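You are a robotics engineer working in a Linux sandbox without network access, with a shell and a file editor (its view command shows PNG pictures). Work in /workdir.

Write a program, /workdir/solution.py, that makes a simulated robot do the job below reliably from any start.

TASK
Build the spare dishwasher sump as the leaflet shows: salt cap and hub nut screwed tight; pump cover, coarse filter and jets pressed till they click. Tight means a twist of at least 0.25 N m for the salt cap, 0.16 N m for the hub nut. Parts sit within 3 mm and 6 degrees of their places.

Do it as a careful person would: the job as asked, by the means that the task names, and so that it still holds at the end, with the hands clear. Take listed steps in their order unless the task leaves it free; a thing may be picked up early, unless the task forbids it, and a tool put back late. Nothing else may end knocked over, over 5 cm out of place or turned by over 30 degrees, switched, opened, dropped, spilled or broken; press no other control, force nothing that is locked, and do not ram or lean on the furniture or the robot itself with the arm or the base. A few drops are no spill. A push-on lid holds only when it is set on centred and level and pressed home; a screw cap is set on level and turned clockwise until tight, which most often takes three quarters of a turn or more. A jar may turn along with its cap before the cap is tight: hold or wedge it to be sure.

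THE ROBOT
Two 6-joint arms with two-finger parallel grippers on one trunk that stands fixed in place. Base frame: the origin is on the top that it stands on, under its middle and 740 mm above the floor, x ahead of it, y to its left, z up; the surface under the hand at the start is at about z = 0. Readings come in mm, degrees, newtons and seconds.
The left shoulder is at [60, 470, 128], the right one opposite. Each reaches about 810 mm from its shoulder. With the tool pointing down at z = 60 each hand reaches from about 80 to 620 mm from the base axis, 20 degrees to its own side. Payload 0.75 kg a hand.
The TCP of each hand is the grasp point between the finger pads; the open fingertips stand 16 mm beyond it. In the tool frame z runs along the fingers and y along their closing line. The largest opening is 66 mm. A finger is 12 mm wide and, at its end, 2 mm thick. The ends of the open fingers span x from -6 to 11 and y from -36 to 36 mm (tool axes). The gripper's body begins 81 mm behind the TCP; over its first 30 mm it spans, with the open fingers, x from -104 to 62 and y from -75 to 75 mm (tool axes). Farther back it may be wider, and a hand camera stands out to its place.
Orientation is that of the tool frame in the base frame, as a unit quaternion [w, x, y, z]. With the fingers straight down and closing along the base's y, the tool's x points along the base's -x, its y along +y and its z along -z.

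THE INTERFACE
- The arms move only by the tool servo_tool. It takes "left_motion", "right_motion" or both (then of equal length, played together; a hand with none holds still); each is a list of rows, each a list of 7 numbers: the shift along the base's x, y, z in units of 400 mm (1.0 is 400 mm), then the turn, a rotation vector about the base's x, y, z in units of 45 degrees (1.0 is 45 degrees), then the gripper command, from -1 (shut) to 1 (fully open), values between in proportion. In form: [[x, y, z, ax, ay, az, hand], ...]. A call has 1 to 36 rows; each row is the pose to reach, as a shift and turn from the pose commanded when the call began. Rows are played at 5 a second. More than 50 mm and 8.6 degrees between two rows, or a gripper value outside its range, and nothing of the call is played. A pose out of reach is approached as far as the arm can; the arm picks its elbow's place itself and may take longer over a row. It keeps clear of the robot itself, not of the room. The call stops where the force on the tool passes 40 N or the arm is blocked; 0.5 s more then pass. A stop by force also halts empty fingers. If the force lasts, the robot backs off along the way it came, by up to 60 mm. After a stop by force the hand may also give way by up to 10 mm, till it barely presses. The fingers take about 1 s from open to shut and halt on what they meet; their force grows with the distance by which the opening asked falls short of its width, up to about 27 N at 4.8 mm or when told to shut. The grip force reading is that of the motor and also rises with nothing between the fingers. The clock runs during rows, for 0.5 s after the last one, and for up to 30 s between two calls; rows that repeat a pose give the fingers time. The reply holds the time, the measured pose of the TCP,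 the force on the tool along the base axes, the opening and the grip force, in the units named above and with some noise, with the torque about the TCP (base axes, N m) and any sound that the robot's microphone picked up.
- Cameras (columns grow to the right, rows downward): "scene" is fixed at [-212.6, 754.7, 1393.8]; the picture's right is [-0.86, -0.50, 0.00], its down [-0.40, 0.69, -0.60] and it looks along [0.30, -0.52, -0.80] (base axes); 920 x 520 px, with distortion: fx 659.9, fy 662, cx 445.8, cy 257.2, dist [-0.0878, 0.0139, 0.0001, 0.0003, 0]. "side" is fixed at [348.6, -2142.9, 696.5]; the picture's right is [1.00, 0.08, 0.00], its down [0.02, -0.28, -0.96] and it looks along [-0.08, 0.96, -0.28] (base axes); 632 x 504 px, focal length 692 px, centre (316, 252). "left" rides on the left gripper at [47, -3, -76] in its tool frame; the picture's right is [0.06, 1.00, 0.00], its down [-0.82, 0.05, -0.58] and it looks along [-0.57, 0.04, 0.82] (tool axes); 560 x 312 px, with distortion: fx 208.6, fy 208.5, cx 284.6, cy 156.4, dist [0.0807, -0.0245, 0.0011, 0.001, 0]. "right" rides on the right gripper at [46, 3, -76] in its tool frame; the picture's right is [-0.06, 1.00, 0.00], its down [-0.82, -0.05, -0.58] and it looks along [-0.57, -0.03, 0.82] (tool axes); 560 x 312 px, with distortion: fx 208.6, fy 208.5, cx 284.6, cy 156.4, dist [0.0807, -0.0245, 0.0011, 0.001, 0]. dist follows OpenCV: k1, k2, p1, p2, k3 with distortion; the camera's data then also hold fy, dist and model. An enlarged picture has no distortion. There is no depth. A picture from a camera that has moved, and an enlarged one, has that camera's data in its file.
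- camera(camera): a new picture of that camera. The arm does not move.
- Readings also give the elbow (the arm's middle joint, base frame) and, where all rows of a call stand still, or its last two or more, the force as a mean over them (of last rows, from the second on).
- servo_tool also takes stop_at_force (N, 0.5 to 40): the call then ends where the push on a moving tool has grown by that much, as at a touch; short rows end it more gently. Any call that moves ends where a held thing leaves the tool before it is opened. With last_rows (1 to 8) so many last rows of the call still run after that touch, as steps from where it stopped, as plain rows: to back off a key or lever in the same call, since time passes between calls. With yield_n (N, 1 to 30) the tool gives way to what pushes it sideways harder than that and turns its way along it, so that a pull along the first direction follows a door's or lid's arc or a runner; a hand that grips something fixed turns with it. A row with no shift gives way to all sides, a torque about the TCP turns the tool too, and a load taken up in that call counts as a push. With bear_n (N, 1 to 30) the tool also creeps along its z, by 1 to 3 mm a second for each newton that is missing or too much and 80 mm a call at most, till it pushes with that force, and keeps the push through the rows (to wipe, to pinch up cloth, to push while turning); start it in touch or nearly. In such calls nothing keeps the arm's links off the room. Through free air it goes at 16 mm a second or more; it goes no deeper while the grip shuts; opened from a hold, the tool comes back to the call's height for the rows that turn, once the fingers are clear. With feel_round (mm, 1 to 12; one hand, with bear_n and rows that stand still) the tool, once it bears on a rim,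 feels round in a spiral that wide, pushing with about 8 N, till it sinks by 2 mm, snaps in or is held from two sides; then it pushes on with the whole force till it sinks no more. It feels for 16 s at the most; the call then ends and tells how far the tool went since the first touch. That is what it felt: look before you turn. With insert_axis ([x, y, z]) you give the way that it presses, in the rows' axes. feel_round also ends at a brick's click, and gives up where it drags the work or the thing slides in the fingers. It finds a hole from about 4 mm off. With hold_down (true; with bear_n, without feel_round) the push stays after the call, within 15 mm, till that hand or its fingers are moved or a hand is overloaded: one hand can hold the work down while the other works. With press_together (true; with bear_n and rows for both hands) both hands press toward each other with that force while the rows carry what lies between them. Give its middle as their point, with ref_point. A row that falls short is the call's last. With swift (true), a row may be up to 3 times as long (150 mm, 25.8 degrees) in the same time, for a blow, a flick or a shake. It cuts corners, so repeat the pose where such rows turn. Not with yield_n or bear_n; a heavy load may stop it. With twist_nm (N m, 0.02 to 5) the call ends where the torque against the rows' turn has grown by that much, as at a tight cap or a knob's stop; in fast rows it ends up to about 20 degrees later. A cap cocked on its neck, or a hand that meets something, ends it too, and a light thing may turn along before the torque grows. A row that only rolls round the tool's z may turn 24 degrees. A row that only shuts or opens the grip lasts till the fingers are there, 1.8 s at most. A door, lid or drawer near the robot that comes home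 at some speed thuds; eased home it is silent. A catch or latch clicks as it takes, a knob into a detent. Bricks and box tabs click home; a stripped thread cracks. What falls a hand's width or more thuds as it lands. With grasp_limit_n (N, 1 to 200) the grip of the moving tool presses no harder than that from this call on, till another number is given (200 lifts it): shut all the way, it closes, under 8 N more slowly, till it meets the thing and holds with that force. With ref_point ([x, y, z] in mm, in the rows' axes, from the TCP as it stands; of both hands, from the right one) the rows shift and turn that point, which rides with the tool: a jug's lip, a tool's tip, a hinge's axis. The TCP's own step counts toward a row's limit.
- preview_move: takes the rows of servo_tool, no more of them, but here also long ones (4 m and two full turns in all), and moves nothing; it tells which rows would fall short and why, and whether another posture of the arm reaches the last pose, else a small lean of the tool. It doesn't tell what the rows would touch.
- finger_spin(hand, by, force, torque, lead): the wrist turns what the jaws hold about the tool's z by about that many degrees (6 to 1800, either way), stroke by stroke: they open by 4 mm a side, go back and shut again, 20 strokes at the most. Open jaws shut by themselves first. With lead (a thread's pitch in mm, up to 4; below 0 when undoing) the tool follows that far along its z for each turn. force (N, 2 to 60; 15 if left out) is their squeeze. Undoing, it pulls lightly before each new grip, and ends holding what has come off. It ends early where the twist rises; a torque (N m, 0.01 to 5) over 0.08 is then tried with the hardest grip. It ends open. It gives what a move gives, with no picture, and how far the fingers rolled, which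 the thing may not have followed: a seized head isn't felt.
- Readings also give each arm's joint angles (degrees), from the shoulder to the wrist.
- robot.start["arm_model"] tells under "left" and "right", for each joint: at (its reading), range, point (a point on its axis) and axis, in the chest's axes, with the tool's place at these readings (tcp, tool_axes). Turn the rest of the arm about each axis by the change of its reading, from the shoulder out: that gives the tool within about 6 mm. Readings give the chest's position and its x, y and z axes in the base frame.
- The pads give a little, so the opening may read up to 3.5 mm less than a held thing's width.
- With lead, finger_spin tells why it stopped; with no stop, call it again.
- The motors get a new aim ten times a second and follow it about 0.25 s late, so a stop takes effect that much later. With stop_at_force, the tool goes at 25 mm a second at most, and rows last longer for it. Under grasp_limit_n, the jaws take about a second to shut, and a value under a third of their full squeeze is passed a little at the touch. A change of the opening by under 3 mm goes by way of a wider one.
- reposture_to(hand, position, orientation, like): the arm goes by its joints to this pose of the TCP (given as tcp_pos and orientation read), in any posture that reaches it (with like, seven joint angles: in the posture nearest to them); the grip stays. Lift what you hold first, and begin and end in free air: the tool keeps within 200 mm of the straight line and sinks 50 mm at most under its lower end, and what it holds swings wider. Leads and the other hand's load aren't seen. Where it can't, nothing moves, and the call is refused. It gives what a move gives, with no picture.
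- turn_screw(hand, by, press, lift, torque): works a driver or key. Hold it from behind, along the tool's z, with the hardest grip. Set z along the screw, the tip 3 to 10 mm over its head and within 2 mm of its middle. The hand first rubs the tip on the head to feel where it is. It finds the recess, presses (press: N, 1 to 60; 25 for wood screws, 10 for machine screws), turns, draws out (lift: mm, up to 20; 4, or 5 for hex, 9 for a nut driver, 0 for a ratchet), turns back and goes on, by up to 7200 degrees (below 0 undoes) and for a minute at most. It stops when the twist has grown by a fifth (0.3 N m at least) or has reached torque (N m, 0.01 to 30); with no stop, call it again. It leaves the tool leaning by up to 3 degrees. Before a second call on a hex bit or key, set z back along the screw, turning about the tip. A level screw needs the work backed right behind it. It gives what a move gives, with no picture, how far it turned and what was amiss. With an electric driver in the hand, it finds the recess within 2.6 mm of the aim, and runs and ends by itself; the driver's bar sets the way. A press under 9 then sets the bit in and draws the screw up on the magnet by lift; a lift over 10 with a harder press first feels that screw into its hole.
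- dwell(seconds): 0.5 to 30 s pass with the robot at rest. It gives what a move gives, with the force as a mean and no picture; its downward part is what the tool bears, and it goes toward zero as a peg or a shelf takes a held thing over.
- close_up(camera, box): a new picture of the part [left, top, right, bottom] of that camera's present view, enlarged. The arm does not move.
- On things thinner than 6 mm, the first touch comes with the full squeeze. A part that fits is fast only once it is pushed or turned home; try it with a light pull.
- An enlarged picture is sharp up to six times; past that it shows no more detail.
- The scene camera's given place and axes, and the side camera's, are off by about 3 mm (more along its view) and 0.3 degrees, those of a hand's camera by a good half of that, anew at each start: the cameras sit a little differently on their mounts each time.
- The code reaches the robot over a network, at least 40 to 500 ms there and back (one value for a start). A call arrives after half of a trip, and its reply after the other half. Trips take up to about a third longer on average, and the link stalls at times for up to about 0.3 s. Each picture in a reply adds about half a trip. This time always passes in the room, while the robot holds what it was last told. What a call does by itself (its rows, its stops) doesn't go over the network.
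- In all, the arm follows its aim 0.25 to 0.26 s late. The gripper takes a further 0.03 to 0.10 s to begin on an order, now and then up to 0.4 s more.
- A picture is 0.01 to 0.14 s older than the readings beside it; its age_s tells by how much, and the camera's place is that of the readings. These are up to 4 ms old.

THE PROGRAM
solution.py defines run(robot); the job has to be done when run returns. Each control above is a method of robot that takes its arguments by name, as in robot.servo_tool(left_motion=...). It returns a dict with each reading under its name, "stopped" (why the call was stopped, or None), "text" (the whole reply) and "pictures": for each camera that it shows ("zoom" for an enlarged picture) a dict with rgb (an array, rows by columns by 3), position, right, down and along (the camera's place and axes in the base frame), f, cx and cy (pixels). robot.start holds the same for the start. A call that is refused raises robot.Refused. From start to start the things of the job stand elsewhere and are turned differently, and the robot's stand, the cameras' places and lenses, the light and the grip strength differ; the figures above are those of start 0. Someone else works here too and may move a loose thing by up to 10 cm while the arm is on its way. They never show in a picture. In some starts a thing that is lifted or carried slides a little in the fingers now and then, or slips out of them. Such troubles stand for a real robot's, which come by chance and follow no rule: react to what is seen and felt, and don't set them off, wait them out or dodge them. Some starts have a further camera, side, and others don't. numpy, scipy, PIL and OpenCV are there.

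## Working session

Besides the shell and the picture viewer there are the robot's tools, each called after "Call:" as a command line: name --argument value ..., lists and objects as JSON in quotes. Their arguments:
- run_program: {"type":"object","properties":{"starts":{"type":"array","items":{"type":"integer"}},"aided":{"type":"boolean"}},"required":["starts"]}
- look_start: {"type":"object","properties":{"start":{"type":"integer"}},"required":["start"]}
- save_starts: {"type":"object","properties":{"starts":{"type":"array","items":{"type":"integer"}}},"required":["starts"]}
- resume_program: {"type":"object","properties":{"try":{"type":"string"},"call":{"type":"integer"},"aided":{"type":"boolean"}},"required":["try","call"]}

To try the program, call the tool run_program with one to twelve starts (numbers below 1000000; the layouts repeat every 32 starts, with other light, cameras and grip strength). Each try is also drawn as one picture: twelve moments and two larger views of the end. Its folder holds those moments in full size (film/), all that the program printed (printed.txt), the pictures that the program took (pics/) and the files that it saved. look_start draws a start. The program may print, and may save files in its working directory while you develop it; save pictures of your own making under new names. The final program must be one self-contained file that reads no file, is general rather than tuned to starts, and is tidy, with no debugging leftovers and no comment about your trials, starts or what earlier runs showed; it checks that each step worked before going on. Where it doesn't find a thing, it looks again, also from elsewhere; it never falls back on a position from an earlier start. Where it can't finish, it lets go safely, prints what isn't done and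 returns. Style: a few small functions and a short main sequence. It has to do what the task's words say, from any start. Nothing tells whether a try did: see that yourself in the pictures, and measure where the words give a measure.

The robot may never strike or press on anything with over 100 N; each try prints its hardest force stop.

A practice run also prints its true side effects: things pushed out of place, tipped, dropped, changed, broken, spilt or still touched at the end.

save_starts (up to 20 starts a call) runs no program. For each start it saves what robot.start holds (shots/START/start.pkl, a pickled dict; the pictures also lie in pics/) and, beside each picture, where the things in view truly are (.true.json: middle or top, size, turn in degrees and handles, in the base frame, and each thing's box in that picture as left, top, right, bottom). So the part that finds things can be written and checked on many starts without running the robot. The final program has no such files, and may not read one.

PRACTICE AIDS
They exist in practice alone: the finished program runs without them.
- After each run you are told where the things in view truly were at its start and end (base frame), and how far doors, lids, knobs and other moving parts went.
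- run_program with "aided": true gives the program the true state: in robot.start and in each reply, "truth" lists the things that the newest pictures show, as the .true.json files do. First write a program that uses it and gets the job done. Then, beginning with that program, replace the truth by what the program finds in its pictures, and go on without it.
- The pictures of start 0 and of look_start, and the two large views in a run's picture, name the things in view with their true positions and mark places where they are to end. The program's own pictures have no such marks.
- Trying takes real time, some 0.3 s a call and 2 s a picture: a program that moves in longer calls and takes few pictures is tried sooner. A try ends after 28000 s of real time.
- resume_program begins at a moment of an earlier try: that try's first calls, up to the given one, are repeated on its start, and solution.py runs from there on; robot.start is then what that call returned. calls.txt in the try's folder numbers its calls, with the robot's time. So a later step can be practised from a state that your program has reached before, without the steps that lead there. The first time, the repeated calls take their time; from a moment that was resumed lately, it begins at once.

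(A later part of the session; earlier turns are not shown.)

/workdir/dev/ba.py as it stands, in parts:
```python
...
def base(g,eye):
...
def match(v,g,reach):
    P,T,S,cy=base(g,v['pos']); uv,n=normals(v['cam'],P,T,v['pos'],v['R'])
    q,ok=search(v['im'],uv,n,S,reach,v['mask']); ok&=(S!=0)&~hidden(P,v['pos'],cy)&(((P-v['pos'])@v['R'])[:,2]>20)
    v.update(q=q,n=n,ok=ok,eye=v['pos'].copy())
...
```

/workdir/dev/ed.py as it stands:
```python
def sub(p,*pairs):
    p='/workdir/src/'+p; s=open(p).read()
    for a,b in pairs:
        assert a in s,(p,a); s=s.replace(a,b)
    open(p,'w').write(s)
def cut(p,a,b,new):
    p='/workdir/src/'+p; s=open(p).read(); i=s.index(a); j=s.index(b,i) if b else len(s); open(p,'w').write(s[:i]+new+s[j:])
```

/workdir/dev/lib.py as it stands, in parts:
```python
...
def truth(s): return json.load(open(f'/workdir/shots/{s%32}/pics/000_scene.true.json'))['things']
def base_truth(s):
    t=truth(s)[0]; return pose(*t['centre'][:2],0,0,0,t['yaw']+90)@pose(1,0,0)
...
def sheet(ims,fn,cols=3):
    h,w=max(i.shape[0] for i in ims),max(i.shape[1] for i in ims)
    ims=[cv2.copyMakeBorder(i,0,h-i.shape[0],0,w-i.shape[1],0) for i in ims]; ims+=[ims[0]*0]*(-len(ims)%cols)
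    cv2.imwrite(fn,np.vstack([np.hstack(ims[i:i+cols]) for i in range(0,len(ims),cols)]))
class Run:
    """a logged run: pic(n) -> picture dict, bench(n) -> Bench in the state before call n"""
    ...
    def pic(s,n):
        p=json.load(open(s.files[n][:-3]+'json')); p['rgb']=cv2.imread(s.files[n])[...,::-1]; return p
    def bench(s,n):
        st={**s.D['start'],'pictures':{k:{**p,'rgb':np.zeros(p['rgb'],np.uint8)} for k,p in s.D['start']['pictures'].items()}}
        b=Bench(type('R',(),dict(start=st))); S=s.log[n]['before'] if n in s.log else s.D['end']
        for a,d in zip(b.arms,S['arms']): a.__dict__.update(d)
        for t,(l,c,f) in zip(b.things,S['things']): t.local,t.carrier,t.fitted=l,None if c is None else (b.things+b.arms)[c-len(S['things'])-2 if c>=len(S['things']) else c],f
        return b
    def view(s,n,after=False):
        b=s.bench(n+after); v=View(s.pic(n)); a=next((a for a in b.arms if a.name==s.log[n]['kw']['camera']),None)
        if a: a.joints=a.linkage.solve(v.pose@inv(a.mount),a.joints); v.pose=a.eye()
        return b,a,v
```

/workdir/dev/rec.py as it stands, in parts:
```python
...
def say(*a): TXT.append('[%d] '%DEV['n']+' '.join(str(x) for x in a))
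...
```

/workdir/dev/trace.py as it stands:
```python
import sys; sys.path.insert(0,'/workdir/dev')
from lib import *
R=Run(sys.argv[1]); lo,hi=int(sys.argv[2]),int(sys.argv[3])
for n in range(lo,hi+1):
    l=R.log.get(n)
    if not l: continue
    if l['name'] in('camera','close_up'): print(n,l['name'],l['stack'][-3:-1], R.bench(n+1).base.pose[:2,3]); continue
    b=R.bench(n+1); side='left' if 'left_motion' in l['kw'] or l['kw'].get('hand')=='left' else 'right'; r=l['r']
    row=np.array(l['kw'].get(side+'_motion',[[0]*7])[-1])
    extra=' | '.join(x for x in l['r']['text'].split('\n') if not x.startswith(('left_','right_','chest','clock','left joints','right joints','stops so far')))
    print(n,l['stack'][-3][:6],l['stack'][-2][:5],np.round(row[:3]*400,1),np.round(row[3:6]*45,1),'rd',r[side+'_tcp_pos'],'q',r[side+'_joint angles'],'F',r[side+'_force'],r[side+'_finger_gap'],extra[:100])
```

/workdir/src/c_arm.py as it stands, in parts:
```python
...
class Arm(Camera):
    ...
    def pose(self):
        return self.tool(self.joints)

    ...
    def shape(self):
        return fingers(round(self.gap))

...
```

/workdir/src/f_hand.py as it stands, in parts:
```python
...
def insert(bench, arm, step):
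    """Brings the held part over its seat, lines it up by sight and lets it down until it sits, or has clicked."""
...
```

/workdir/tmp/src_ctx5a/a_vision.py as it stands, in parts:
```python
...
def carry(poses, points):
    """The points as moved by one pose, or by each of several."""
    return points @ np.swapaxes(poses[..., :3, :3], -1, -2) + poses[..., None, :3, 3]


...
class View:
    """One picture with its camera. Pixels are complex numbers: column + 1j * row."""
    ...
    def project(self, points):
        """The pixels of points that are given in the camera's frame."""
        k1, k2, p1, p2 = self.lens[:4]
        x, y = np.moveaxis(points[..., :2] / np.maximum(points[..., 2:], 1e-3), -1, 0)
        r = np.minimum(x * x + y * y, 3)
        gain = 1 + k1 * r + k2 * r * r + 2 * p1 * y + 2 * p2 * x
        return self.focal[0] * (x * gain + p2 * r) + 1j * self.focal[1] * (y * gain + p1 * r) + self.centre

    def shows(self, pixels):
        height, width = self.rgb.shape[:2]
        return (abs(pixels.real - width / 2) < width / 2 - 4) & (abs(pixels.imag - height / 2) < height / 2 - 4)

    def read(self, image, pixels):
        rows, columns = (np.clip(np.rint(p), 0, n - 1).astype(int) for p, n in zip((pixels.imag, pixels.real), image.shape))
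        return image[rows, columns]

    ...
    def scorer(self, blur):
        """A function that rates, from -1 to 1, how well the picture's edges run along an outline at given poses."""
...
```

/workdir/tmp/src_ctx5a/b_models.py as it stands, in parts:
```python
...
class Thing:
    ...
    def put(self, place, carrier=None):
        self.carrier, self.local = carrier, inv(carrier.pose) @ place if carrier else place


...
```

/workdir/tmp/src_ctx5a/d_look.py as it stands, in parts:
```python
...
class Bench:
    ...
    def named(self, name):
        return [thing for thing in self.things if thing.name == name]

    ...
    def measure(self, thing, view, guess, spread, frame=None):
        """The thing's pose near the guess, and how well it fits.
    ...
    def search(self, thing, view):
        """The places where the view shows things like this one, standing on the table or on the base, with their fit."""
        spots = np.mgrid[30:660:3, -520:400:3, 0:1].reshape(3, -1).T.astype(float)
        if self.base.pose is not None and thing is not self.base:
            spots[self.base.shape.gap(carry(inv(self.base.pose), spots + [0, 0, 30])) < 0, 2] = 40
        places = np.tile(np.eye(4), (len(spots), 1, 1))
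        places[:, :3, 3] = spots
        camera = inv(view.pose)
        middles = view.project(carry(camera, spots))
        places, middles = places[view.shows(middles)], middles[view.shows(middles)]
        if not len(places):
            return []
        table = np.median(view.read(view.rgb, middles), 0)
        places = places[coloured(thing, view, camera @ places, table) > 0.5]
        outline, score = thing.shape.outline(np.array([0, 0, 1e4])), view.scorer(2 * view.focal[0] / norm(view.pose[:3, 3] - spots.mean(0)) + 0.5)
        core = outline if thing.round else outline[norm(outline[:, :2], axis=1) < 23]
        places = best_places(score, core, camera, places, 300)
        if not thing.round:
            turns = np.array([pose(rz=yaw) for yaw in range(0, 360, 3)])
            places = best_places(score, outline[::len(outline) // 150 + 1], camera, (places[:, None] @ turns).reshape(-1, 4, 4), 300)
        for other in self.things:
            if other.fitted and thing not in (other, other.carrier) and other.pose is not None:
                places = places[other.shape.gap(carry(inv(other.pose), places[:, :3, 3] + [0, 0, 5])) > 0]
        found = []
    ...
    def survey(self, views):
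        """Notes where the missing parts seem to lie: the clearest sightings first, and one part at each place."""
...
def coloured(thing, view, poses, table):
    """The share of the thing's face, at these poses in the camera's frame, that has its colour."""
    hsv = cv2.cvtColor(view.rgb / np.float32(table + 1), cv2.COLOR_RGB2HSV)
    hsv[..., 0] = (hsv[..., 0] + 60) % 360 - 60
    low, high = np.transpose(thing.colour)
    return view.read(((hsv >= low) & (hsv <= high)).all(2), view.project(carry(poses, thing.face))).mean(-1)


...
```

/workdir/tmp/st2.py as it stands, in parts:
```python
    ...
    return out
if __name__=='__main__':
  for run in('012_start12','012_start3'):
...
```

View /workdir/runs/018_start75/film.png

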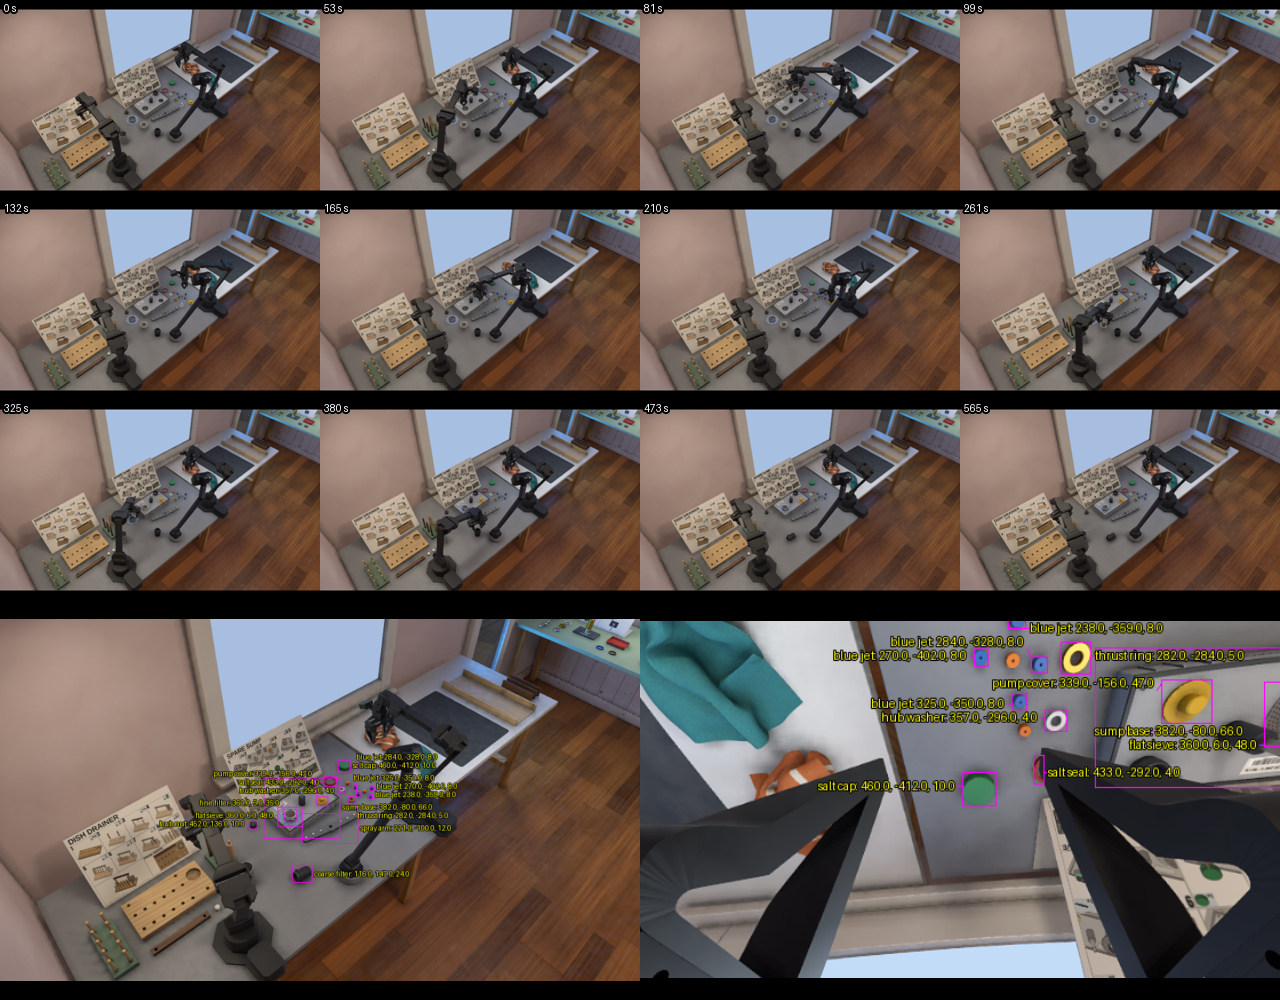

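```bash
cd /workdir; sed -n '/PLAN flat/,$p' runs/018_start72/say.txt | cut -c1-140 | head -20; python3 dev/trace.py 018_start72 203 212 | cut -c1-220; echo; sed -n '/PLAN hub washer/,/PLAN orange/p' runs/018_start74/say.txt | grep -v -E "roll|regrip" | cut -c1-160; cat > dev/stat.py <<'E'
import sys,re,glob,collections,numpy as np
np.set_printoptions(suppress=True,linewidth=200,precision=1)
key=sys.argv[2]; D=collections.defaultdict(list)
for d in sorted(glob.glob(f'/workdir/runs/{sys.argv[1]}*')):
    for l in open(d+'/say.txt'):
        m=re.match(r'\[\d+\] '+key+r' ([a-z ]+?) (?:[\d.]+ )?\[([^\]]*)\] \[?([-\d.]+)',l)
        if m and (key not in('look',) or float(m[3])>.4): D[m[1]].append([*map(float,m[2].split()),float(m[3])])
for k,v in D.items(): v=np.array(v); print('%-14s'%k,len(v),'mean',v.mean(0),'sd',v.std(0),'z',v[:,2].min(),v[:,2].max(),'q',v[:,6].min())
E
for k in look hold seated check; do echo $k; python3 dev/stat.py 018 $k; done
```

```text
[190] PLAN flat sieve 13.3 left 0
[195] look flat sieve [-0.34 -0.16 -0.89  0.    0.    0.  ] 0.57 1.0
[208] STOPPED stopped in row 4 (left hand): the held thing left the tool; the commanded pose is now the measured one
[208] TROUBLE the left hand was stopped on its way to [365. 167. 132.]
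[213] PLAN flat sieve 13.3 left 0
[217] look flat sieve [-0.31 -0.17 -1.18  0.    0.    0.  ] 0.57 1.0
[234] hold flat sieve 57.5 [-0.42  0.18 -0.05  0.17 -0.44  0.01] [0.55, 0.56]
[249] seated flat sieve [ 0.5  -0.09 -0.33 -0.43 -0.25 -0.34] 5.4 
[253] check flat sieve [ 1.14  0.43 -1.09 -1.14 -0.28  0.  ] 0.69  base [ 369.14 -101.63   -3.35]
[253] PLAN coarse filter 18.8 right 0
[256] TROUBLE the right hand has no free way to [ 98.  83. 123.]
[256] PLAN coarse filter 18.8 right 0
[257] TROUBLE the right hand has no free way to [ 98.  83. 123.]
[257] PLAN coarse filter 18.8 right 0
[258] TROUBLE the right hand has no free way to [ 98.  83. 123.]
[258] PLAN coarse filter 18.8 right 0
[259] TROUBLE the right hand has no free way to [ 98.  83. 123.]
[259] PLAN coarse filter 18.8 right 0
[260] TROUBLE the right hand has no free way to [ 98.  83. 123.]
[260] PLAN coarse filter 18.8 right 0
203 lower go [-0.  -0.6 -2.5] [-0.1 -0.1 -0.1] rd [366.5, 169.0, 27.8] q [45.6, 22.9, 0.0, 97.9, -2.9, 59.1, -0.5] F [2.9, -1.4, 4.1] 65.9 
204 lower go [-0. -0. -3.] [-0.  0. -0.] rd [366.7, 168.8, 25.9] q [45.6, 23.1, 0.0, 98.0, -2.9, 58.8, -0.3] F [1.4, -1.9, 4.7] 65.9 
205 lower go [-0. -0. -3.] [-0.  0. -0.] rd [366.9, 168.5, 21.7] q [45.7, 23.6, 0.0, 98.2, -2.9, 58.2, -0.3] F [2.2, -1.6, 4.3] 65.9 
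206 grip_p grip [0. 0. 0.] [0. 0. 0.] rd [366.8, 168.6, 21.4] q [45.7, 23.6, 0.0, 98.2, -2.9, 58.1, -0.3] F [-0.8, 1.6, 5.4] 57.1 
207 lift go [ 0.2  0.5 35. ] [ 0.1 -0.1  0.2] rd [363.1, 172.6, 40.7] q [45.6, 21.9, 0.0, 96.9, -2.9, 62.9, -0.1] F [-0.4, 0.3, -7.4] 57.1 
208 travel go [ 0.4  1.1 92.7] [ 0.2 -0.2  0.7] rd [367.1, 173.0, 135.5] q [45.3, 16.0, 0.0, 86.6, -2.7, 79.1, -0.7] F [-2.8, 2.6, -2.1] 0.1 stopped in row 4 (left hand): the held thing left the tool; the commanded pose 
209 recove grip [0. 0. 0.] [0. 0. 0.] rd [367.4, 173.2, 135.5] q [45.3, 16.0, 0.0, 86.5, -2.8, 79.1, -0.7] F [-1.7, 1.6, 0.0] 65.7 
210 lift go [-0.   0.4 45. ] [ 0.  -0.   0.4] rd [367.6, 173.5, 170.4] q [45.3, 15.7, 0.0, 80.3, -2.8, 86.9, -0.6] F [0.2, -0.7, -5.6] 65.7 
211 travel go [ -0.6   0.3 100.7] [-0.1  0.1  1. ] rd [367.2, 173.6, 282.8] q [45.2, 16.7, 0.0, 57.1, -2.8, 107.5, -0.8] F [-9.9, 10.7, -10.1] 65.7 
212 travel go [-79.4 260.9 -12.9] [-1.  -1.4 44.4] rd [289.3, 432.1, 271.7] q [11.6, -23.5, 0.0, 105.0, -2.6, 98.4, 10.4] F [7.5, -2.3, 5.1] 65.7 

[550] PLAN hub washer 23.9 right 0
[556] look hub washer [-0.46 -1.51 -0.31  0.    0.    0.  ] 0.92 1.0
[565] TROUBLE the hub washer is not in the fingers
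[567] PLAN hub washer 23.1 right 0
[572] look hub washer [-0.  0.  0.  0.  0.  0.] -0.0 0.9090909090909091
[572] TROUBLE the hub washer is not where it was
[576] PLAN hub washer 17.9 right 0
[580] look hub washer [-1.09 -0.85 -0.18  0.    0.    0.  ] 0.9 1.0
[595] hold hub washer 26.9 [-1.71 -0.21  1.28  0.14 -0.88 -0.  ] [0.66, 0.71]
[608] seated hub washer [ 0.56  0.59 -0.26  0.64 -0.46 -0.01] 5.4 
[612] check hub washer [ 0.25 -0.3   0.82  0.17  0.09  0.  ] 0.88  base [346.91 -83.49   2.53]
[612] PLAN hub nut 57.7 right 0
[617] look hub nut [0. 0. 0. 0. 0. 0.] 0 1.0
[617] TROUBLE the hub nut is not where it was
[621] PLAN hub nut 221.0 right 12
[625] look hub nut [-4.43  9.51  0.04  0.    0.    0.  ] 0.41 1.0
[628] STOPPED stopped in row 2 (right hand): the force on the tool passed its limit at 40 N (the readings are from after the stop); the commanded pose is now th
[628] TROUBLE the right hand was stopped on its way to [320. -14. 105.]
[629] PLAN hub nut 253.7 right 0
[634] look hub nut [ 2.84 -0.47  0.03  0.    0.    0.  ] 0.39 0.9
[634] TROUBLE the hub nut is not where it was
[641] PLAN hub nut 133.6 right 12
[645] look hub nut [-1.15  7.32  0.02  0.    0.    0.  ] 0.2 0.3
[645] TROUBLE the hub nut is not where it was
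[649] PLAN hub nut 220.9 right 12
[653] look hub nut [-5.14  9.77  0.06  0.    0.    0.  ] 0.4 1.0
[653] TROUBLE the hub nut is not where it was
[657] PLAN hub nut 0.1 left 0
[661] look hub nut [-0.48  1.2  -1.29  0.    0.    0.  ] 0.68 1.0
[682] hold hub nut 30.5 [ 0.8   0.22  1.03 -0.21 -0.2   0.  ] [0.68, 0.7]
[693] PLAN hub nut 1.3 right 0
[699] look hub nut [ 0.11  0.66 -0.14  0.    0.   -0.  ] 0.64 1.0
[717] hold hub nut 31.0 [-0.39 -0.1  -0.09 -0.06 -0.52 -0.  ] [0.58, 0.58]
[726] seated hub nut [ 0.48  0.01  8.06  0.02 -0.06  0.08] 4.5 
[802] STOPPED stopped in row 21 (right hand): the torque grew by the amount asked; the commanded pose is now the measured one
[812] check hub nut [ 0.35  0.11 -0.99 -0.64  0.28 -0.  ] 0.66  base [344.53 -88.26   1.9 ]
[812] PLAN orange jet 3.5 right 0
look
pump impeller  14 mean [-0.2  0.2  0.2  0.   0.   0.   0.9] sd [2.8 1.1 0.3 0.  0.  0.  0. ] z -0.4 0.76 q 0.82
pump cover     13 mean [ 0.   0.9 -0.6  0.   0.   0.   0.8] sd [1.  1.  0.6 0.  0.  0.  0. ] z -1.56 0.36 q 0.68
fine filter    12 mean [-0.  -0.4  0.4  0.   0.   0.   0.7] sd [1.1 0.9 0.7 0.  0.  0.  0. ] z -0.93 1.33 q 0.65
flat sieve     13 mean [-0.2  0.1 -0.5  0.   0.   0.   0.5] sd [0.7 0.9 0.5 0.  0.  0.  0. ] z -1.18 0.56 q 0.48
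coarse filter  12 mean [ 0.5 -0.2  0.6  0.   0.   0.   0.6] sd [1.5 1.5 0.7 0.  0.  0.  0.1] z -0.27 1.82 q 0.43
salt seal      10 mean [-0.5  0.4 -0.8  0.   0.   0.   0.9] sd [0.6 1.4 0.6 0.  0.  0.  0. ] z -1.57 0.51 q 0.85
salt cap       10 mean [-0.4  0.5 -0.9  0.   0.   0.   0.6] sd [1.  2.2 0.7 0.  0.  0.  0.1] z -2.13 -0.13 q 0.57
thrust ring    10 mean [ 0.1  0.5 -0.7  0.   0.   0.   0.8] sd [0.6 0.5 0.4 0.  0.  0.  0. ] z -1.37 -0.03 q 0.72
spray arm      10 mean [ 0.3  0.8 -1.   0.   0.   0.   0.7] sd [0.9 1.  0.4 0.  0.  0.2 0. ] z -1.67 -0.33 q 0.66
hub washer     11 mean [-0.6 -0.2 -0.4  0.   0.   0.   0.9] sd [0.6 0.7 0.3 0.  0.  0.  0. ] z -1.19 0.07 q 0.81
hub nut        21 mean [-0.1  1.  -0.8  0.   0.   0.   0.6] sd [1.3 2.3 0.5 0.  0.  0.  0.1] z -1.68 0.04 q 0.41
orange jet     20 mean [ 0.2  0.5 -0.4  0.   0.   0.   0.9] sd [1.3 1.2 0.2 0.  0.  0.  0. ] z -0.62 0.05 q 0.84
blue jet       40 mean [ 0.7  0.7 -0.4  0.   0.   0.   0.8] sd [0.9 1.3 0.2 0.  0.  0.  0. ] z -0.86 0.06 q 0.78
hold
pump impeller  12 mean [ 0.1 -0.1  0.  -0.1  0.2 -0.   0.7] sd [0.5 0.1 0.5 0.1 0.4 0.  0. ] z -0.85 0.84 q 0.69
pump cover     12 mean [ 0.3 -0.1  0.1 -0.   0.8 -0.   0.7] sd [0.4 0.1 1.2 0.3 0.1 0.  0. ] z -1.08 3.25 q 0.62
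fine filter    12 mean [ 0.1  0.1 -0.5 -0.   0.   0.   0.7] sd [1.  0.2 0.9 0.2 0.2 0.  0.1] z -1.6 1.24 q 0.57
flat sieve     14 mean [-0.2  0.1  0.1  0.1 -0.5 -0.   0.6] sd [1.3 0.1 0.7 0.3 3.9 0.  0.1] z -1.57 0.83 q 0.36
coarse filter  10 mean [-0.5 -0.  -0.5  0.  -0.8  0.   0.5] sd [1.2 0.2 0.9 0.1 0.8 0.  0.1] z -2.52 0.63 q 0.41
salt seal      10 mean [ 0.1 -0.1  1.1 -0.  -0.6 -0.   0.8] sd [0.5 0.  0.8 0.1 0.5 0.  0. ] z -0.4 2.38 q 0.78
salt cap       10 mean [-0.1 -0.2  0.5 -0.  -0.4  0.   0.6] sd [0.6 0.1 0.9 0.1 0.3 0.  0.1] z -0.7 2.06 q 0.48
thrust ring    10 mean [-0.1 -0.1  0.8  0.1 -0.1 -0.   0.8] sd [0.5 0.1 0.6 0.1 0.3 0.  0. ] z -0.06 1.8 q 0.68
spray arm      10 mean [-0.1 -0.3  0.3  0.  -0.6 -0.   0.6] sd [0.6 0.1 0.5 0.1 0.3 0.1 0. ] z -0.27 1.15 q 0.53
hub washer     10 mean [-0.6 -0.2  1.   0.  -0.9 -0.   0.7] sd [0.6 0.1 0.7 0.1 0.2 0.  0. ] z -0.03 2.44 q 0.58
hub nut        20 mean [-0.1 -0.   0.4 -0.1 -0.5 -0.   0.6] sd [0.7 0.1 0.5 0.2 0.3 0.  0.1] z -0.5 1.21 q 0.51
orange jet     20 mean [-0.5 -0.2  1.1  0.   0.1 -0.   0.7] sd [0.4 0.1 1.1 0.1 0.9 0.  0.1] z -0.19 4.65 q 0.58
blue jet       40 mean [-0.5 -0.2  1.5 -0.  -0.2 -0.   0.6] sd [0.5 0.1 0.8 0.2 1.  0.  0.1] z 0.0 4.0 q 0.45
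seated
pump impeller  12 mean [ 0.6  0.7 -0.4  0.1 -0.1  0.2  8.9] sd [0.4 0.6 0.5 0.2 0.2 0.2 2. ] z -1.01 0.18 q 5.5
pump cover     12 mean [ 0.4  0.4  0.1  0.3 -0.2  0.   4.4] sd [0.5 0.3 0.5 0.4 0.3 0.3 5.4] z -0.62 1.08 q -7.0
fine filter    12 mean [-0.3 -0.7 -0.6 -0.8 -0.5 -0.2  6.3] sd [1.  0.7 0.8 0.7 0.4 0.5 4.1] z -3.1 0.19 q -2.1
flat sieve     14 mean [-0.1 -0.2  1.4 -0.6 -0.4 -0.   6.2] sd [1.1 1.  4.8 0.6 0.5 0.3 4.1] z -1.53 16.07 q -2.0
coarse filter  10 mean [ 0.1 -0.   0.1 -0.4 -0.3 -0.   4.2] sd [1.3 0.9 0.3 0.5 0.4 0.3 1.7] z -0.31 0.62 q 2.0
salt seal      10 mean [ 0.3  0.2 -1.2  0.2 -0.1 -0.   6.9] sd [0.3 0.5 0.6 0.3 0.3 0.3 1.9] z -2.87 -0.48 q 4.6
salt cap       10 mean [ 0.2 -0.1  8.3  0.1  0.  -0.1  8.7] sd [0.5 0.4 0.3 0.2 0.3 0.1 1.1] z 7.85 9.1 q 6.9
thrust ring    10 mean [ 0.3  0.5 -1.2  0.6 -0.3  0.   7.4] sd [0.4 0.5 0.8 0.4 0.3 0.1 0.8] z -3.39 -0.21 q 6.1
spray arm      10 mean [ 0.   0.5 -0.7  0.6 -0.4  0.1  9.1] sd [0.6 0.4 0.4 0.3 0.3 0.2 1.6] z -1.4 -0.18 q 4.8
hub washer     10 mean [ 0.6  0.5 -0.1  0.4 -0.4 -0.1  7.4] sd [0.4 0.4 0.2 0.2 0.2 0.2 1.5] z -0.3 0.37 q 5.0
hub nut        10 mean [ 0.2  0.7  8.6  0.2 -0.2  0.   6. ] sd [0.3 0.7 0.3 0.2 0.2 0.2 0.9] z 8.06 9.03 q 4.5
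orange jet     20 mean [ 0.2  0.4 -6.3  0.2 -0.2 -0.1  1.4] sd [1.3 0.8 1.4 0.4 0.3 0.2 1.1] z -10.8 -4.46 q -0.4
blue jet       40 mean [ 0.5  0.  -4.1  0.2 -0.2 -0.   2.6] sd [1.1 0.8 1.5 0.3 0.3 0.2 2.3] z -7.92 -1.47 q -0.7
check
pump impeller  12 mean [ 0.2  0.6 -0.3  0.2  0.2  0.   0.8] sd [0.2 0.2 0.5 0.2 0.2 0.  0. ] z -1.25 0.47 q 0.76
pump cover     12 mean [ 0.4  0.4 -0.7  0.3 -0.3  0.   0.7] sd [0.1 0.1 0.2 0.2 0.4 0.  0. ] z -1.04 -0.24 q 0.65
fine filter    12 mean [ 0.1 -0.3 -0.5  0.1  0.1  0.   0.8] sd [0.8 0.7 0.3 0.4 0.8 0.  0. ] z -1.24 0.03 q 0.76
flat sieve     12 mean [ 0.2 -0.  -0.7 -0.4 -0.1  0.   0.6] sd [0.9 1.1 0.4 0.8 1.1 0.  0.1] z -1.42 0.12 q 0.53
coarse filter  10 mean [-0.1  0.1  0.6  0.2  0.   0.   0.5] sd [0.6 0.6 0.7 0.4 0.6 0.  0.1] z -0.29 1.93 q 0.4
salt seal      10 mean [-0.2 -0.  -1.   1.3 -2.   0.   0.9] sd [0.4 0.4 0.3 0.3 0.4 0.  0. ] z -1.57 -0.6 q 0.83
salt cap       10 mean [-0.1  0.1  0.4 -0.9  1.4  0.   0.7] sd [0.4 0.6 1.5 1.2 0.9 0.  0. ] z -1.17 2.81 q 0.61
thrust ring    10 mean [ 0.2  0.1 -1.2 -0.5  0.6  0.   0.7] sd [0.2 0.1 0.8 1.4 0.9 0.  0. ] z -2.37 -0.33 q 0.7
spray arm      10 mean [ 0.  -0.  -0.2 -0.3 -0.1  0.   0.6] sd [0.2 0.3 0.2 0.1 0.5 0.2 0. ] z -0.58 -0.02 q 0.56
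hub washer     10 mean [ 0.1  0.1  0.6 -0.  -0.1  0.   0.9] sd [0.4 0.7 0.2 0.4 0.1 0.  0. ] z 0.29 0.82 q 0.84
hub nut        10 mean [-0.   0.1 -1.  -0.2  0.3  0.   0.6] sd [0.3 0.4 0.2 0.6 0.5 0.  0.1] z -1.3 -0.65 q 0.5
orange jet     20 mean [ 0.4 -0.1 -0.2 -0.   0.   0.   0.9] sd [0.6 0.3 0.9 0.4 0.4 0.  0. ] z -1.49 1.8 q 0.89
blue jet       40 mean [ 0.4  0.3 -1.9 -0.1  0.8  0.   0.9] sd [0.5 0.6 1.7 1.2 0.9 0.  0. ] z -6.39 0.68 q 0.82
```

```bash
cd /workdir; python3 - <<'E'
import sys; sys.path.insert(0,'/workdir/dev')
from lib import *
ims=[]
for s in range(64,76):
    R=Run(f'018_start{s}'); ns=[n for n in sorted(R.files) if R.log[n]['kw']['camera']=='scene'][:3]
    b,_,v=R.view(ns[1]); t=[x for x in truth(s) if x['name']=='pump impeller'][0]
    p=v.project(carry(inv(v.pose),np.array([[*t['centre']]],float)))[0]
    im=cv2.imread(R.files[ns[1]]); x,y=int(p.real),int(p.imag)
    im=cv2.copyMakeBorder(im,100,100,100,100,0)[y+30:y+170,x+10:x+190]
    ims.append(cv2.resize(im,None,fx=2,fy=2,interpolation=cv2.INTER_CUBIC))
    part=b.named('pump impeller')[0]
    res=b.search(part,v)
    print(s,t['centre'],round(v.focal[0]),[(round(q,2),pl[:3,3].round()) for q,pl in res], b.measure(part,v,pose(*t['centre'][:2]),(4,4,0,0,0,0))[1].round(2))
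sheet(ims,'tmp/a.png',4)
E
```

```text
64 [228.0, -294.0, 14.0] 2338 [] 0.76
65 [170.0, -280.0, 14.0] 2443 [] 0.81
66 [216.0, -257.0, 14.0] 2264 [(np.float64(0.38), array([ 309., -311.,    0.])), (np.float64(0.37), array([ 363., -309.,    0.]))] 0.82
67 [230.0, -339.0, 14.0] 1633 [] 0.73
68 [233.0, -278.0, 14.0] 1941 [] 0.74
69 [216.0, -311.0, 14.0] 2203 [(np.float64(0.39), array([ 281., -283.,    0.]))] 0.77
70 [200.0, -296.0, 14.0] 2317 [(np.float64(0.41), array([ 312., -286.,    0.]))] 0.74
71 [222.0, -276.0, 14.0] 2004 [] 0.76
72 [224.0, -280.0, 14.0] 1989 [(np.float64(0.82), array([ 229., -289.,    0.]))] 0.82
73 [165.0, -279.0, 14.0] 2353 [(np.float64(0.38), array([ 302., -286.,    0.]))] 0.8
74 [210.0, -275.0, 14.0] 2611 [(np.float64(0.37), array([ 290., -288.,    0.]))] 0.77
75 [200.0, -279.0, 14.0] 2375 [(np.float64(0.42), array([ 282., -274.,    0.])), (np.float64(0.35), array([ 355., -284.,    0.]))] 0.76
```

View /workdir/tmp/a.png

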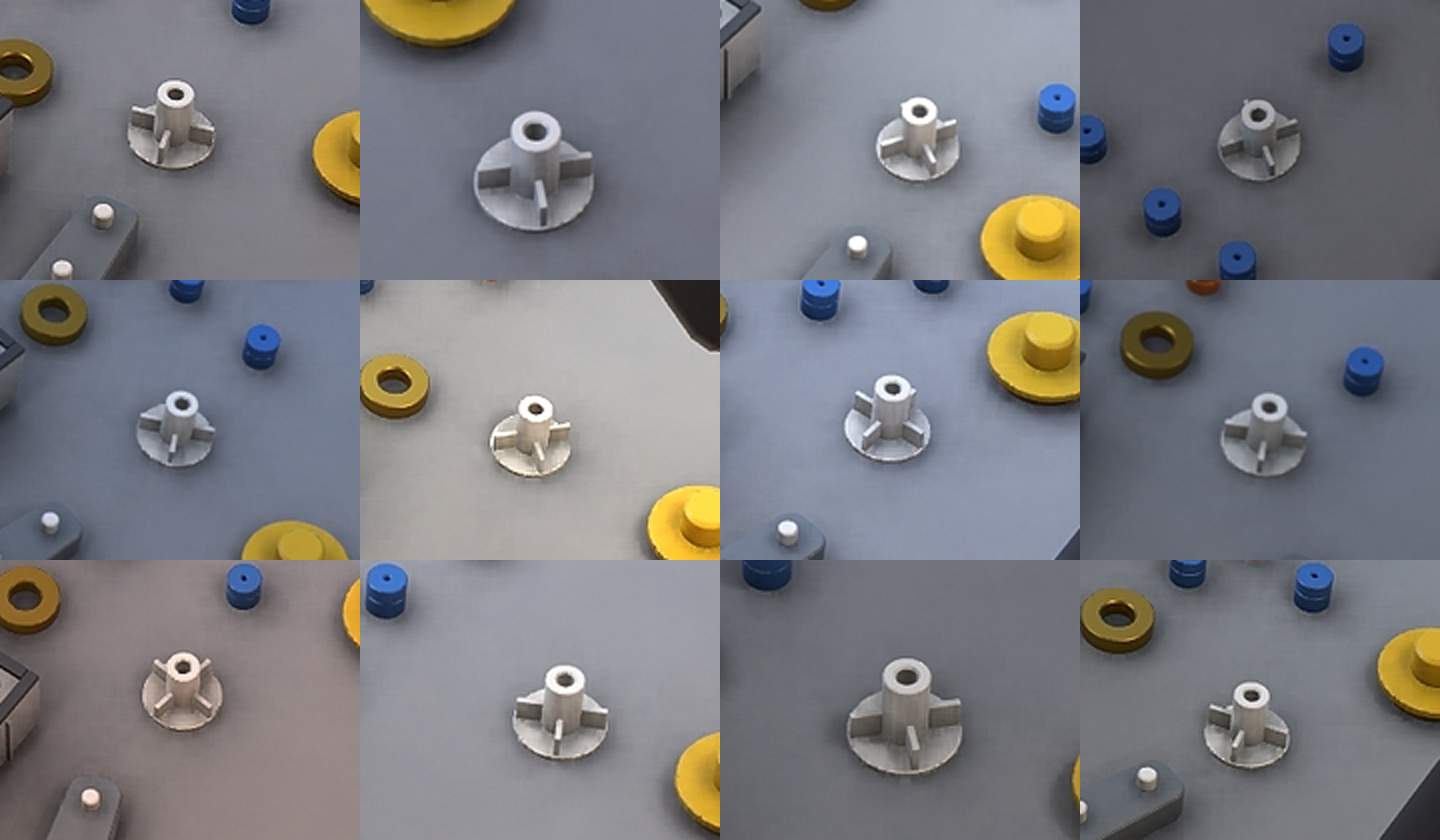

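```bash
cd /workdir; cat > tmp/dbg1.py <<'E'
import sys; sys.path.insert(0,'/workdir/dev')
from lib import *
for s in (64,65,67,68,71):
    R=Run(f'018_start{s}'); ns=[n for n in sorted(R.files) if R.log[n]['kw']['camera']=='scene'][:3]
    b,_,view=R.view(ns[1]); t=[x for x in truth(s) if x['name']=='pump impeller'][0]
    thing=b.named('pump impeller')[0]
    T,q=b.measure(thing,view,pose(*t['centre'][:2]),(4,4,0,0,0,0))
    spots = np.mgrid[30:660:3, -520:400:3, 0:1].reshape(3, -1).T.astype(float)
    places = np.tile(np.eye(4), (len(spots), 1, 1)); places[:, :3, 3] = spots
    camera = inv(view.pose); middles = view.project(carry(camera, spots))
    places, middles = places[view.shows(middles)], middles[view.shows(middles)]
    table = np.median(view.read(view.rgb, middles), 0)
    print(s,'table',table,'col',coloured(thing,view,camera@T,table), view.read(view.rgb,view.project(carry(camera@T,thing.face)))[:3])
    places = places[coloured(thing, view, camera @ places, table) > 0.5]
    for blur in (2 * view.focal[0] / norm(view.pose[:3, 3] - spots.mean(0)) + 0.5,2,1.5):
      for eye in (np.array([0, 0, 1e4]),view.pose[:3,3]-T[:3,3]):
        outline, score = thing.shape.outline(eye), view.scorer(blur)
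        sc=score(outline,camera@places); d=norm(places[:,:2,3]-T[:2,3],axis=1)
        best=sc[d<4].max() if (d<4).any() else -9
        print('  blur',round(blur,1),len(places),'true',round(best,2),'rank',(sc>best).sum(),'top',sc.max().round(2),places[sc.argmax(),:2,3])
E
python3 tmp/dbg1.py
```

```text
64 table [116.62 115.32 117.82] col 1.0 [[231.23 225.95 226.59]
 [229.98 223.54 224.37]
 [231.21 225.97 226.33]]
  blur 3.0 19064 true 0.3 rank 89 top 0.57 [ 315. -295.]
  blur 3.0 19064 true 0.47 rank 0 top 0.47 [ 240. -304.]
  blur 2 19064 true 0.37 rank 12 top 0.51 [ 363. -310.]
  blur 2 19064 true 0.65 rank 0 top 0.65 [ 240. -304.]
  blur 1.5 19064 true 0.43 rank 2 top 0.45 [ 315. -292.]
  blur 1.5 19064 true 0.71 rank 0 top 0.71 [ 240. -304.]
65 table [109.08 112.05 125.58] col 1.0 [[211.38 212.15 224.64]
 [209.43 210.43 221.91]
 [210.6  212.38 223.81]]
  blur 4.1 12591 true 0.34 rank 24 top 0.56 [ 279. -280.]
  blur 4.1 12591 true 0.54 rank 0 top 0.54 [ 174. -274.]
  blur 2 12591 true 0.48 rank 0 top 0.48 [ 174. -274.]
  blur 2 12591 true 0.68 rank 0 top 0.68 [ 174. -274.]
  blur 1.5 12591 true 0.46 rank 0 top 0.46 [ 174. -274.]
  blur 1.5 12591 true 0.64 rank 0 top 0.64 [ 174. -274.]
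67 table [86.58 87.61 92.75] col 1.0 [[166.98 165.97 169.9 ]
 [168.16 167.6  172.97]
 [168.92 168.74 173.51]]
  blur 3.0 18156 true 0.25 rank 26 top 0.48 [ 366. -268.]
  blur 3.0 18156 true 0.34 rank 3 top 0.36 [ 333. -325.]
  blur 2 18156 true 0.31 rank 1 top 0.37 [ 363. -268.]
  blur 2 18156 true 0.41 rank 0 top 0.41 [ 228. -346.]
  blur 1.5 18156 true 0.3 rank 1 top 0.31 [ 363. -268.]
  blur 1.5 18156 true 0.42 rank 0 top 0.42 [ 231. -343.]
68 table [106.02 113.34 126.9 ] col 1.0 [[196.04 205.35 223.58]
 [204.46 212.92 229.01]
 [193.65 201.02 216.57]]
  blur 2.7 21150 true 0.32 rank 31 top 0.55 [ 378. -298.]
  blur 2.7 21150 true 0.56 rank 0 top 0.56 [ 234. -277.]
  blur 2 21150 true 0.42 rank 8 top 0.49 [ 375. -298.]
  blur 2 21150 true 0.64 rank 0 top 0.64 [ 234. -277.]
  blur 1.5 21150 true 0.45 rank 2 top 0.48 [ 321. -289.]
  blur 1.5 21150 true 0.68 rank 0 top 0.68 [ 234. -277.]
71 table [100.92 106.25 116.44] col 1.0 [[188.78 195.01 207.71]
 [191.61 196.58 208.13]
 [190.83 197.02 206.94]]
  blur 2.9 19723 true 0.31 rank 35 top 0.53 [ 375. -292.]
  blur 2.9 19723 true 0.5 rank 0 top 0.5 [ 219. -274.]
  blur 2 19723 true 0.38 rank 5 top 0.5 [ 285. -295.]
  blur 2 19723 true 0.62 rank 0 top 0.62 [ 219. -274.]
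  blur 1.5 19723 true 0.38 rank 4 top 0.51 [ 285. -295.]
  blur 1.5 19723 true 0.66 rank 0 top 0.66 [ 219. -274.]
```

```bash
cd /workdir; python3 - <<'E'
import sys; sys.path.insert(0,'dev')
from ed import *
sub('d_look.py',
('''        outline, score = thing.shape.outline(np.array([0, 0, 1e4])), view.scorer(2 * view.focal[0] / norm(view.pose[:3, 3] - spots.mean(0)) + 0.5)
''','''        if not len(places):
            return []
        eye = view.pose[:3, 3] - places[:, :3, 3].mean(0)
        outline, score = thing.shape.outline(eye if thing.round else np.array([0, 0, 1e4])), view.scorer(1.3 * view.focal[0] / norm(eye) + 0.3)
'''))
E
cat > dev/surv.py <<'E'
"""offline survey on the overview pictures of runs: prints wrong or missing parts, and true/false qualities"""
import sys; sys.path.insert(0,'/workdir/dev')
from lib import *
import collections
from multiprocessing import Pool
def one(d):
    R=Run(d.split('/')[-1]); s=int(d.split('start')[-1]); ns=[n for n in sorted(R.files) if R.log[n]['kw']['camera']=='scene'][:3]
    b=R.bench(ns[0]); views=[View(R.pic(n)) for n in ns]; t0=time.process_time()
    b.base.put(max((f for v in views for f in b.search(b.base,v)),key=lambda f:f[0])[1])
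    off=b.base.pose[:2,3]-base_truth(s)[:2,3]; TR=truth(s); rec=[]
    _s=b.search
    def srch(t,v):
        r=_s(t,v)
        for q,p in r:
            if 'orange' not in t.name: rec.append((t.name,q,min(norm(p[:2,3]-off-x['centre'][:2]) for x in TR if x['name']==t.name)<12))
        return r
    b.search=srch; b.survey(views); out=[]
    for t in b.things[1:18]:
        if t.pose is None: out.append(f'{t.name} MISSING')
        elif 'orange' not in t.name and min(norm(t.pose[:2,3]-off-x['centre'][:2]) for x in TR if x['name']==t.name)>12: out.append(f'{t.name} WRONG {t.pose[:3,3].round()} {t.sureness:.2f}')
    return s,out,rec,time.process_time()-t0
if __name__=='__main__':
    Q=collections.defaultdict(lambda:([],[]))
    for s,out,rec,dt in Pool(2).map(one,[d for p in sys.argv[1:] for d in sorted(glob.glob(f'/workdir/runs/{p}*'))]):
        print(s,round(dt),out)
        for n,q,ok in rec: Q[n][int(ok)].append(round(float(q),2))
    for n,(f,t) in Q.items(): print('%-14s'%n,'true',len(t),sorted(t)[:5],'med',np.median(t),'false',len(f),sorted(f)[-5:])
E
python3 dev/surv.py 018
```

```text
64 62 []
65 44 []
66 62 ['hub nut WRONG [360. -92.  40.] 0.77']
67 47 []
68 54 []
69 63 []
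70 55 []
71 61 ['hub nut WRONG [360. -82.  40.] 0.74']
72 56 []
73 67 []
74 50 ['flat sieve WRONG [ 403. -166.   40.] 0.37', 'hub nut WRONG [345. -67.  40.] 0.64']
75 70 []
spray arm      true 31 [0.59, 0.59, 0.59, 0.6, 0.6] med 0.64 false 1 [0.35]
flat sieve     true 20 [0.56, 0.56, 0.59, 0.6, 0.61] med 0.67 false 55 [0.52, 0.53, 0.53, 0.56, 0.58]
salt cap       true 15 [0.65, 0.68, 0.68, 0.73, 0.73] med 0.79 false 10 [0.42, 0.42, 0.52, 0.54, 0.62]
salt seal      true 24 [0.9, 0.91, 0.91, 0.92, 0.92] med 0.93 false 0 []
pump cover     true 30 [0.73, 0.74, 0.74, 0.75, 0.75] med 0.79 false 3 [0.58, 0.64, 0.78]
fine filter    true 23 [0.48, 0.51, 0.56, 0.59, 0.6] med 0.63 false 43 [0.46, 0.46, 0.48, 0.49, 0.63]
coarse filter  true 20 [0.64, 0.65, 0.66, 0.67, 0.68] med 0.72 false 61 [0.57, 0.57, 0.58, 0.58, 0.61]
pump impeller  true 29 [0.59, 0.7, 0.71, 0.71, 0.71] med 0.76 false 28 [0.42, 0.42, 0.43, 0.44, 0.6]
hub nut        true 20 [0.71, 0.72, 0.73, 0.73, 0.74] med 0.77 false 68 [0.74, 0.75, 0.77, 0.77, 0.77]
thrust ring    true 30 [0.67, 0.67, 0.78, 0.78, 0.81] med 0.85 false 28 [0.42, 0.42, 0.43, 0.43, 0.44]
hub washer     true 25 [0.72, 0.74, 0.74, 0.75, 0.75] med 0.78 false 18 [0.41, 0.41, 0.41, 0.43, 0.43]
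blue jet       true 102 [0.37, 0.8, 0.81, 0.81, 0.82] med 0.865 false 13 [0.38, 0.39, 0.39, 0.4, 0.44]
```

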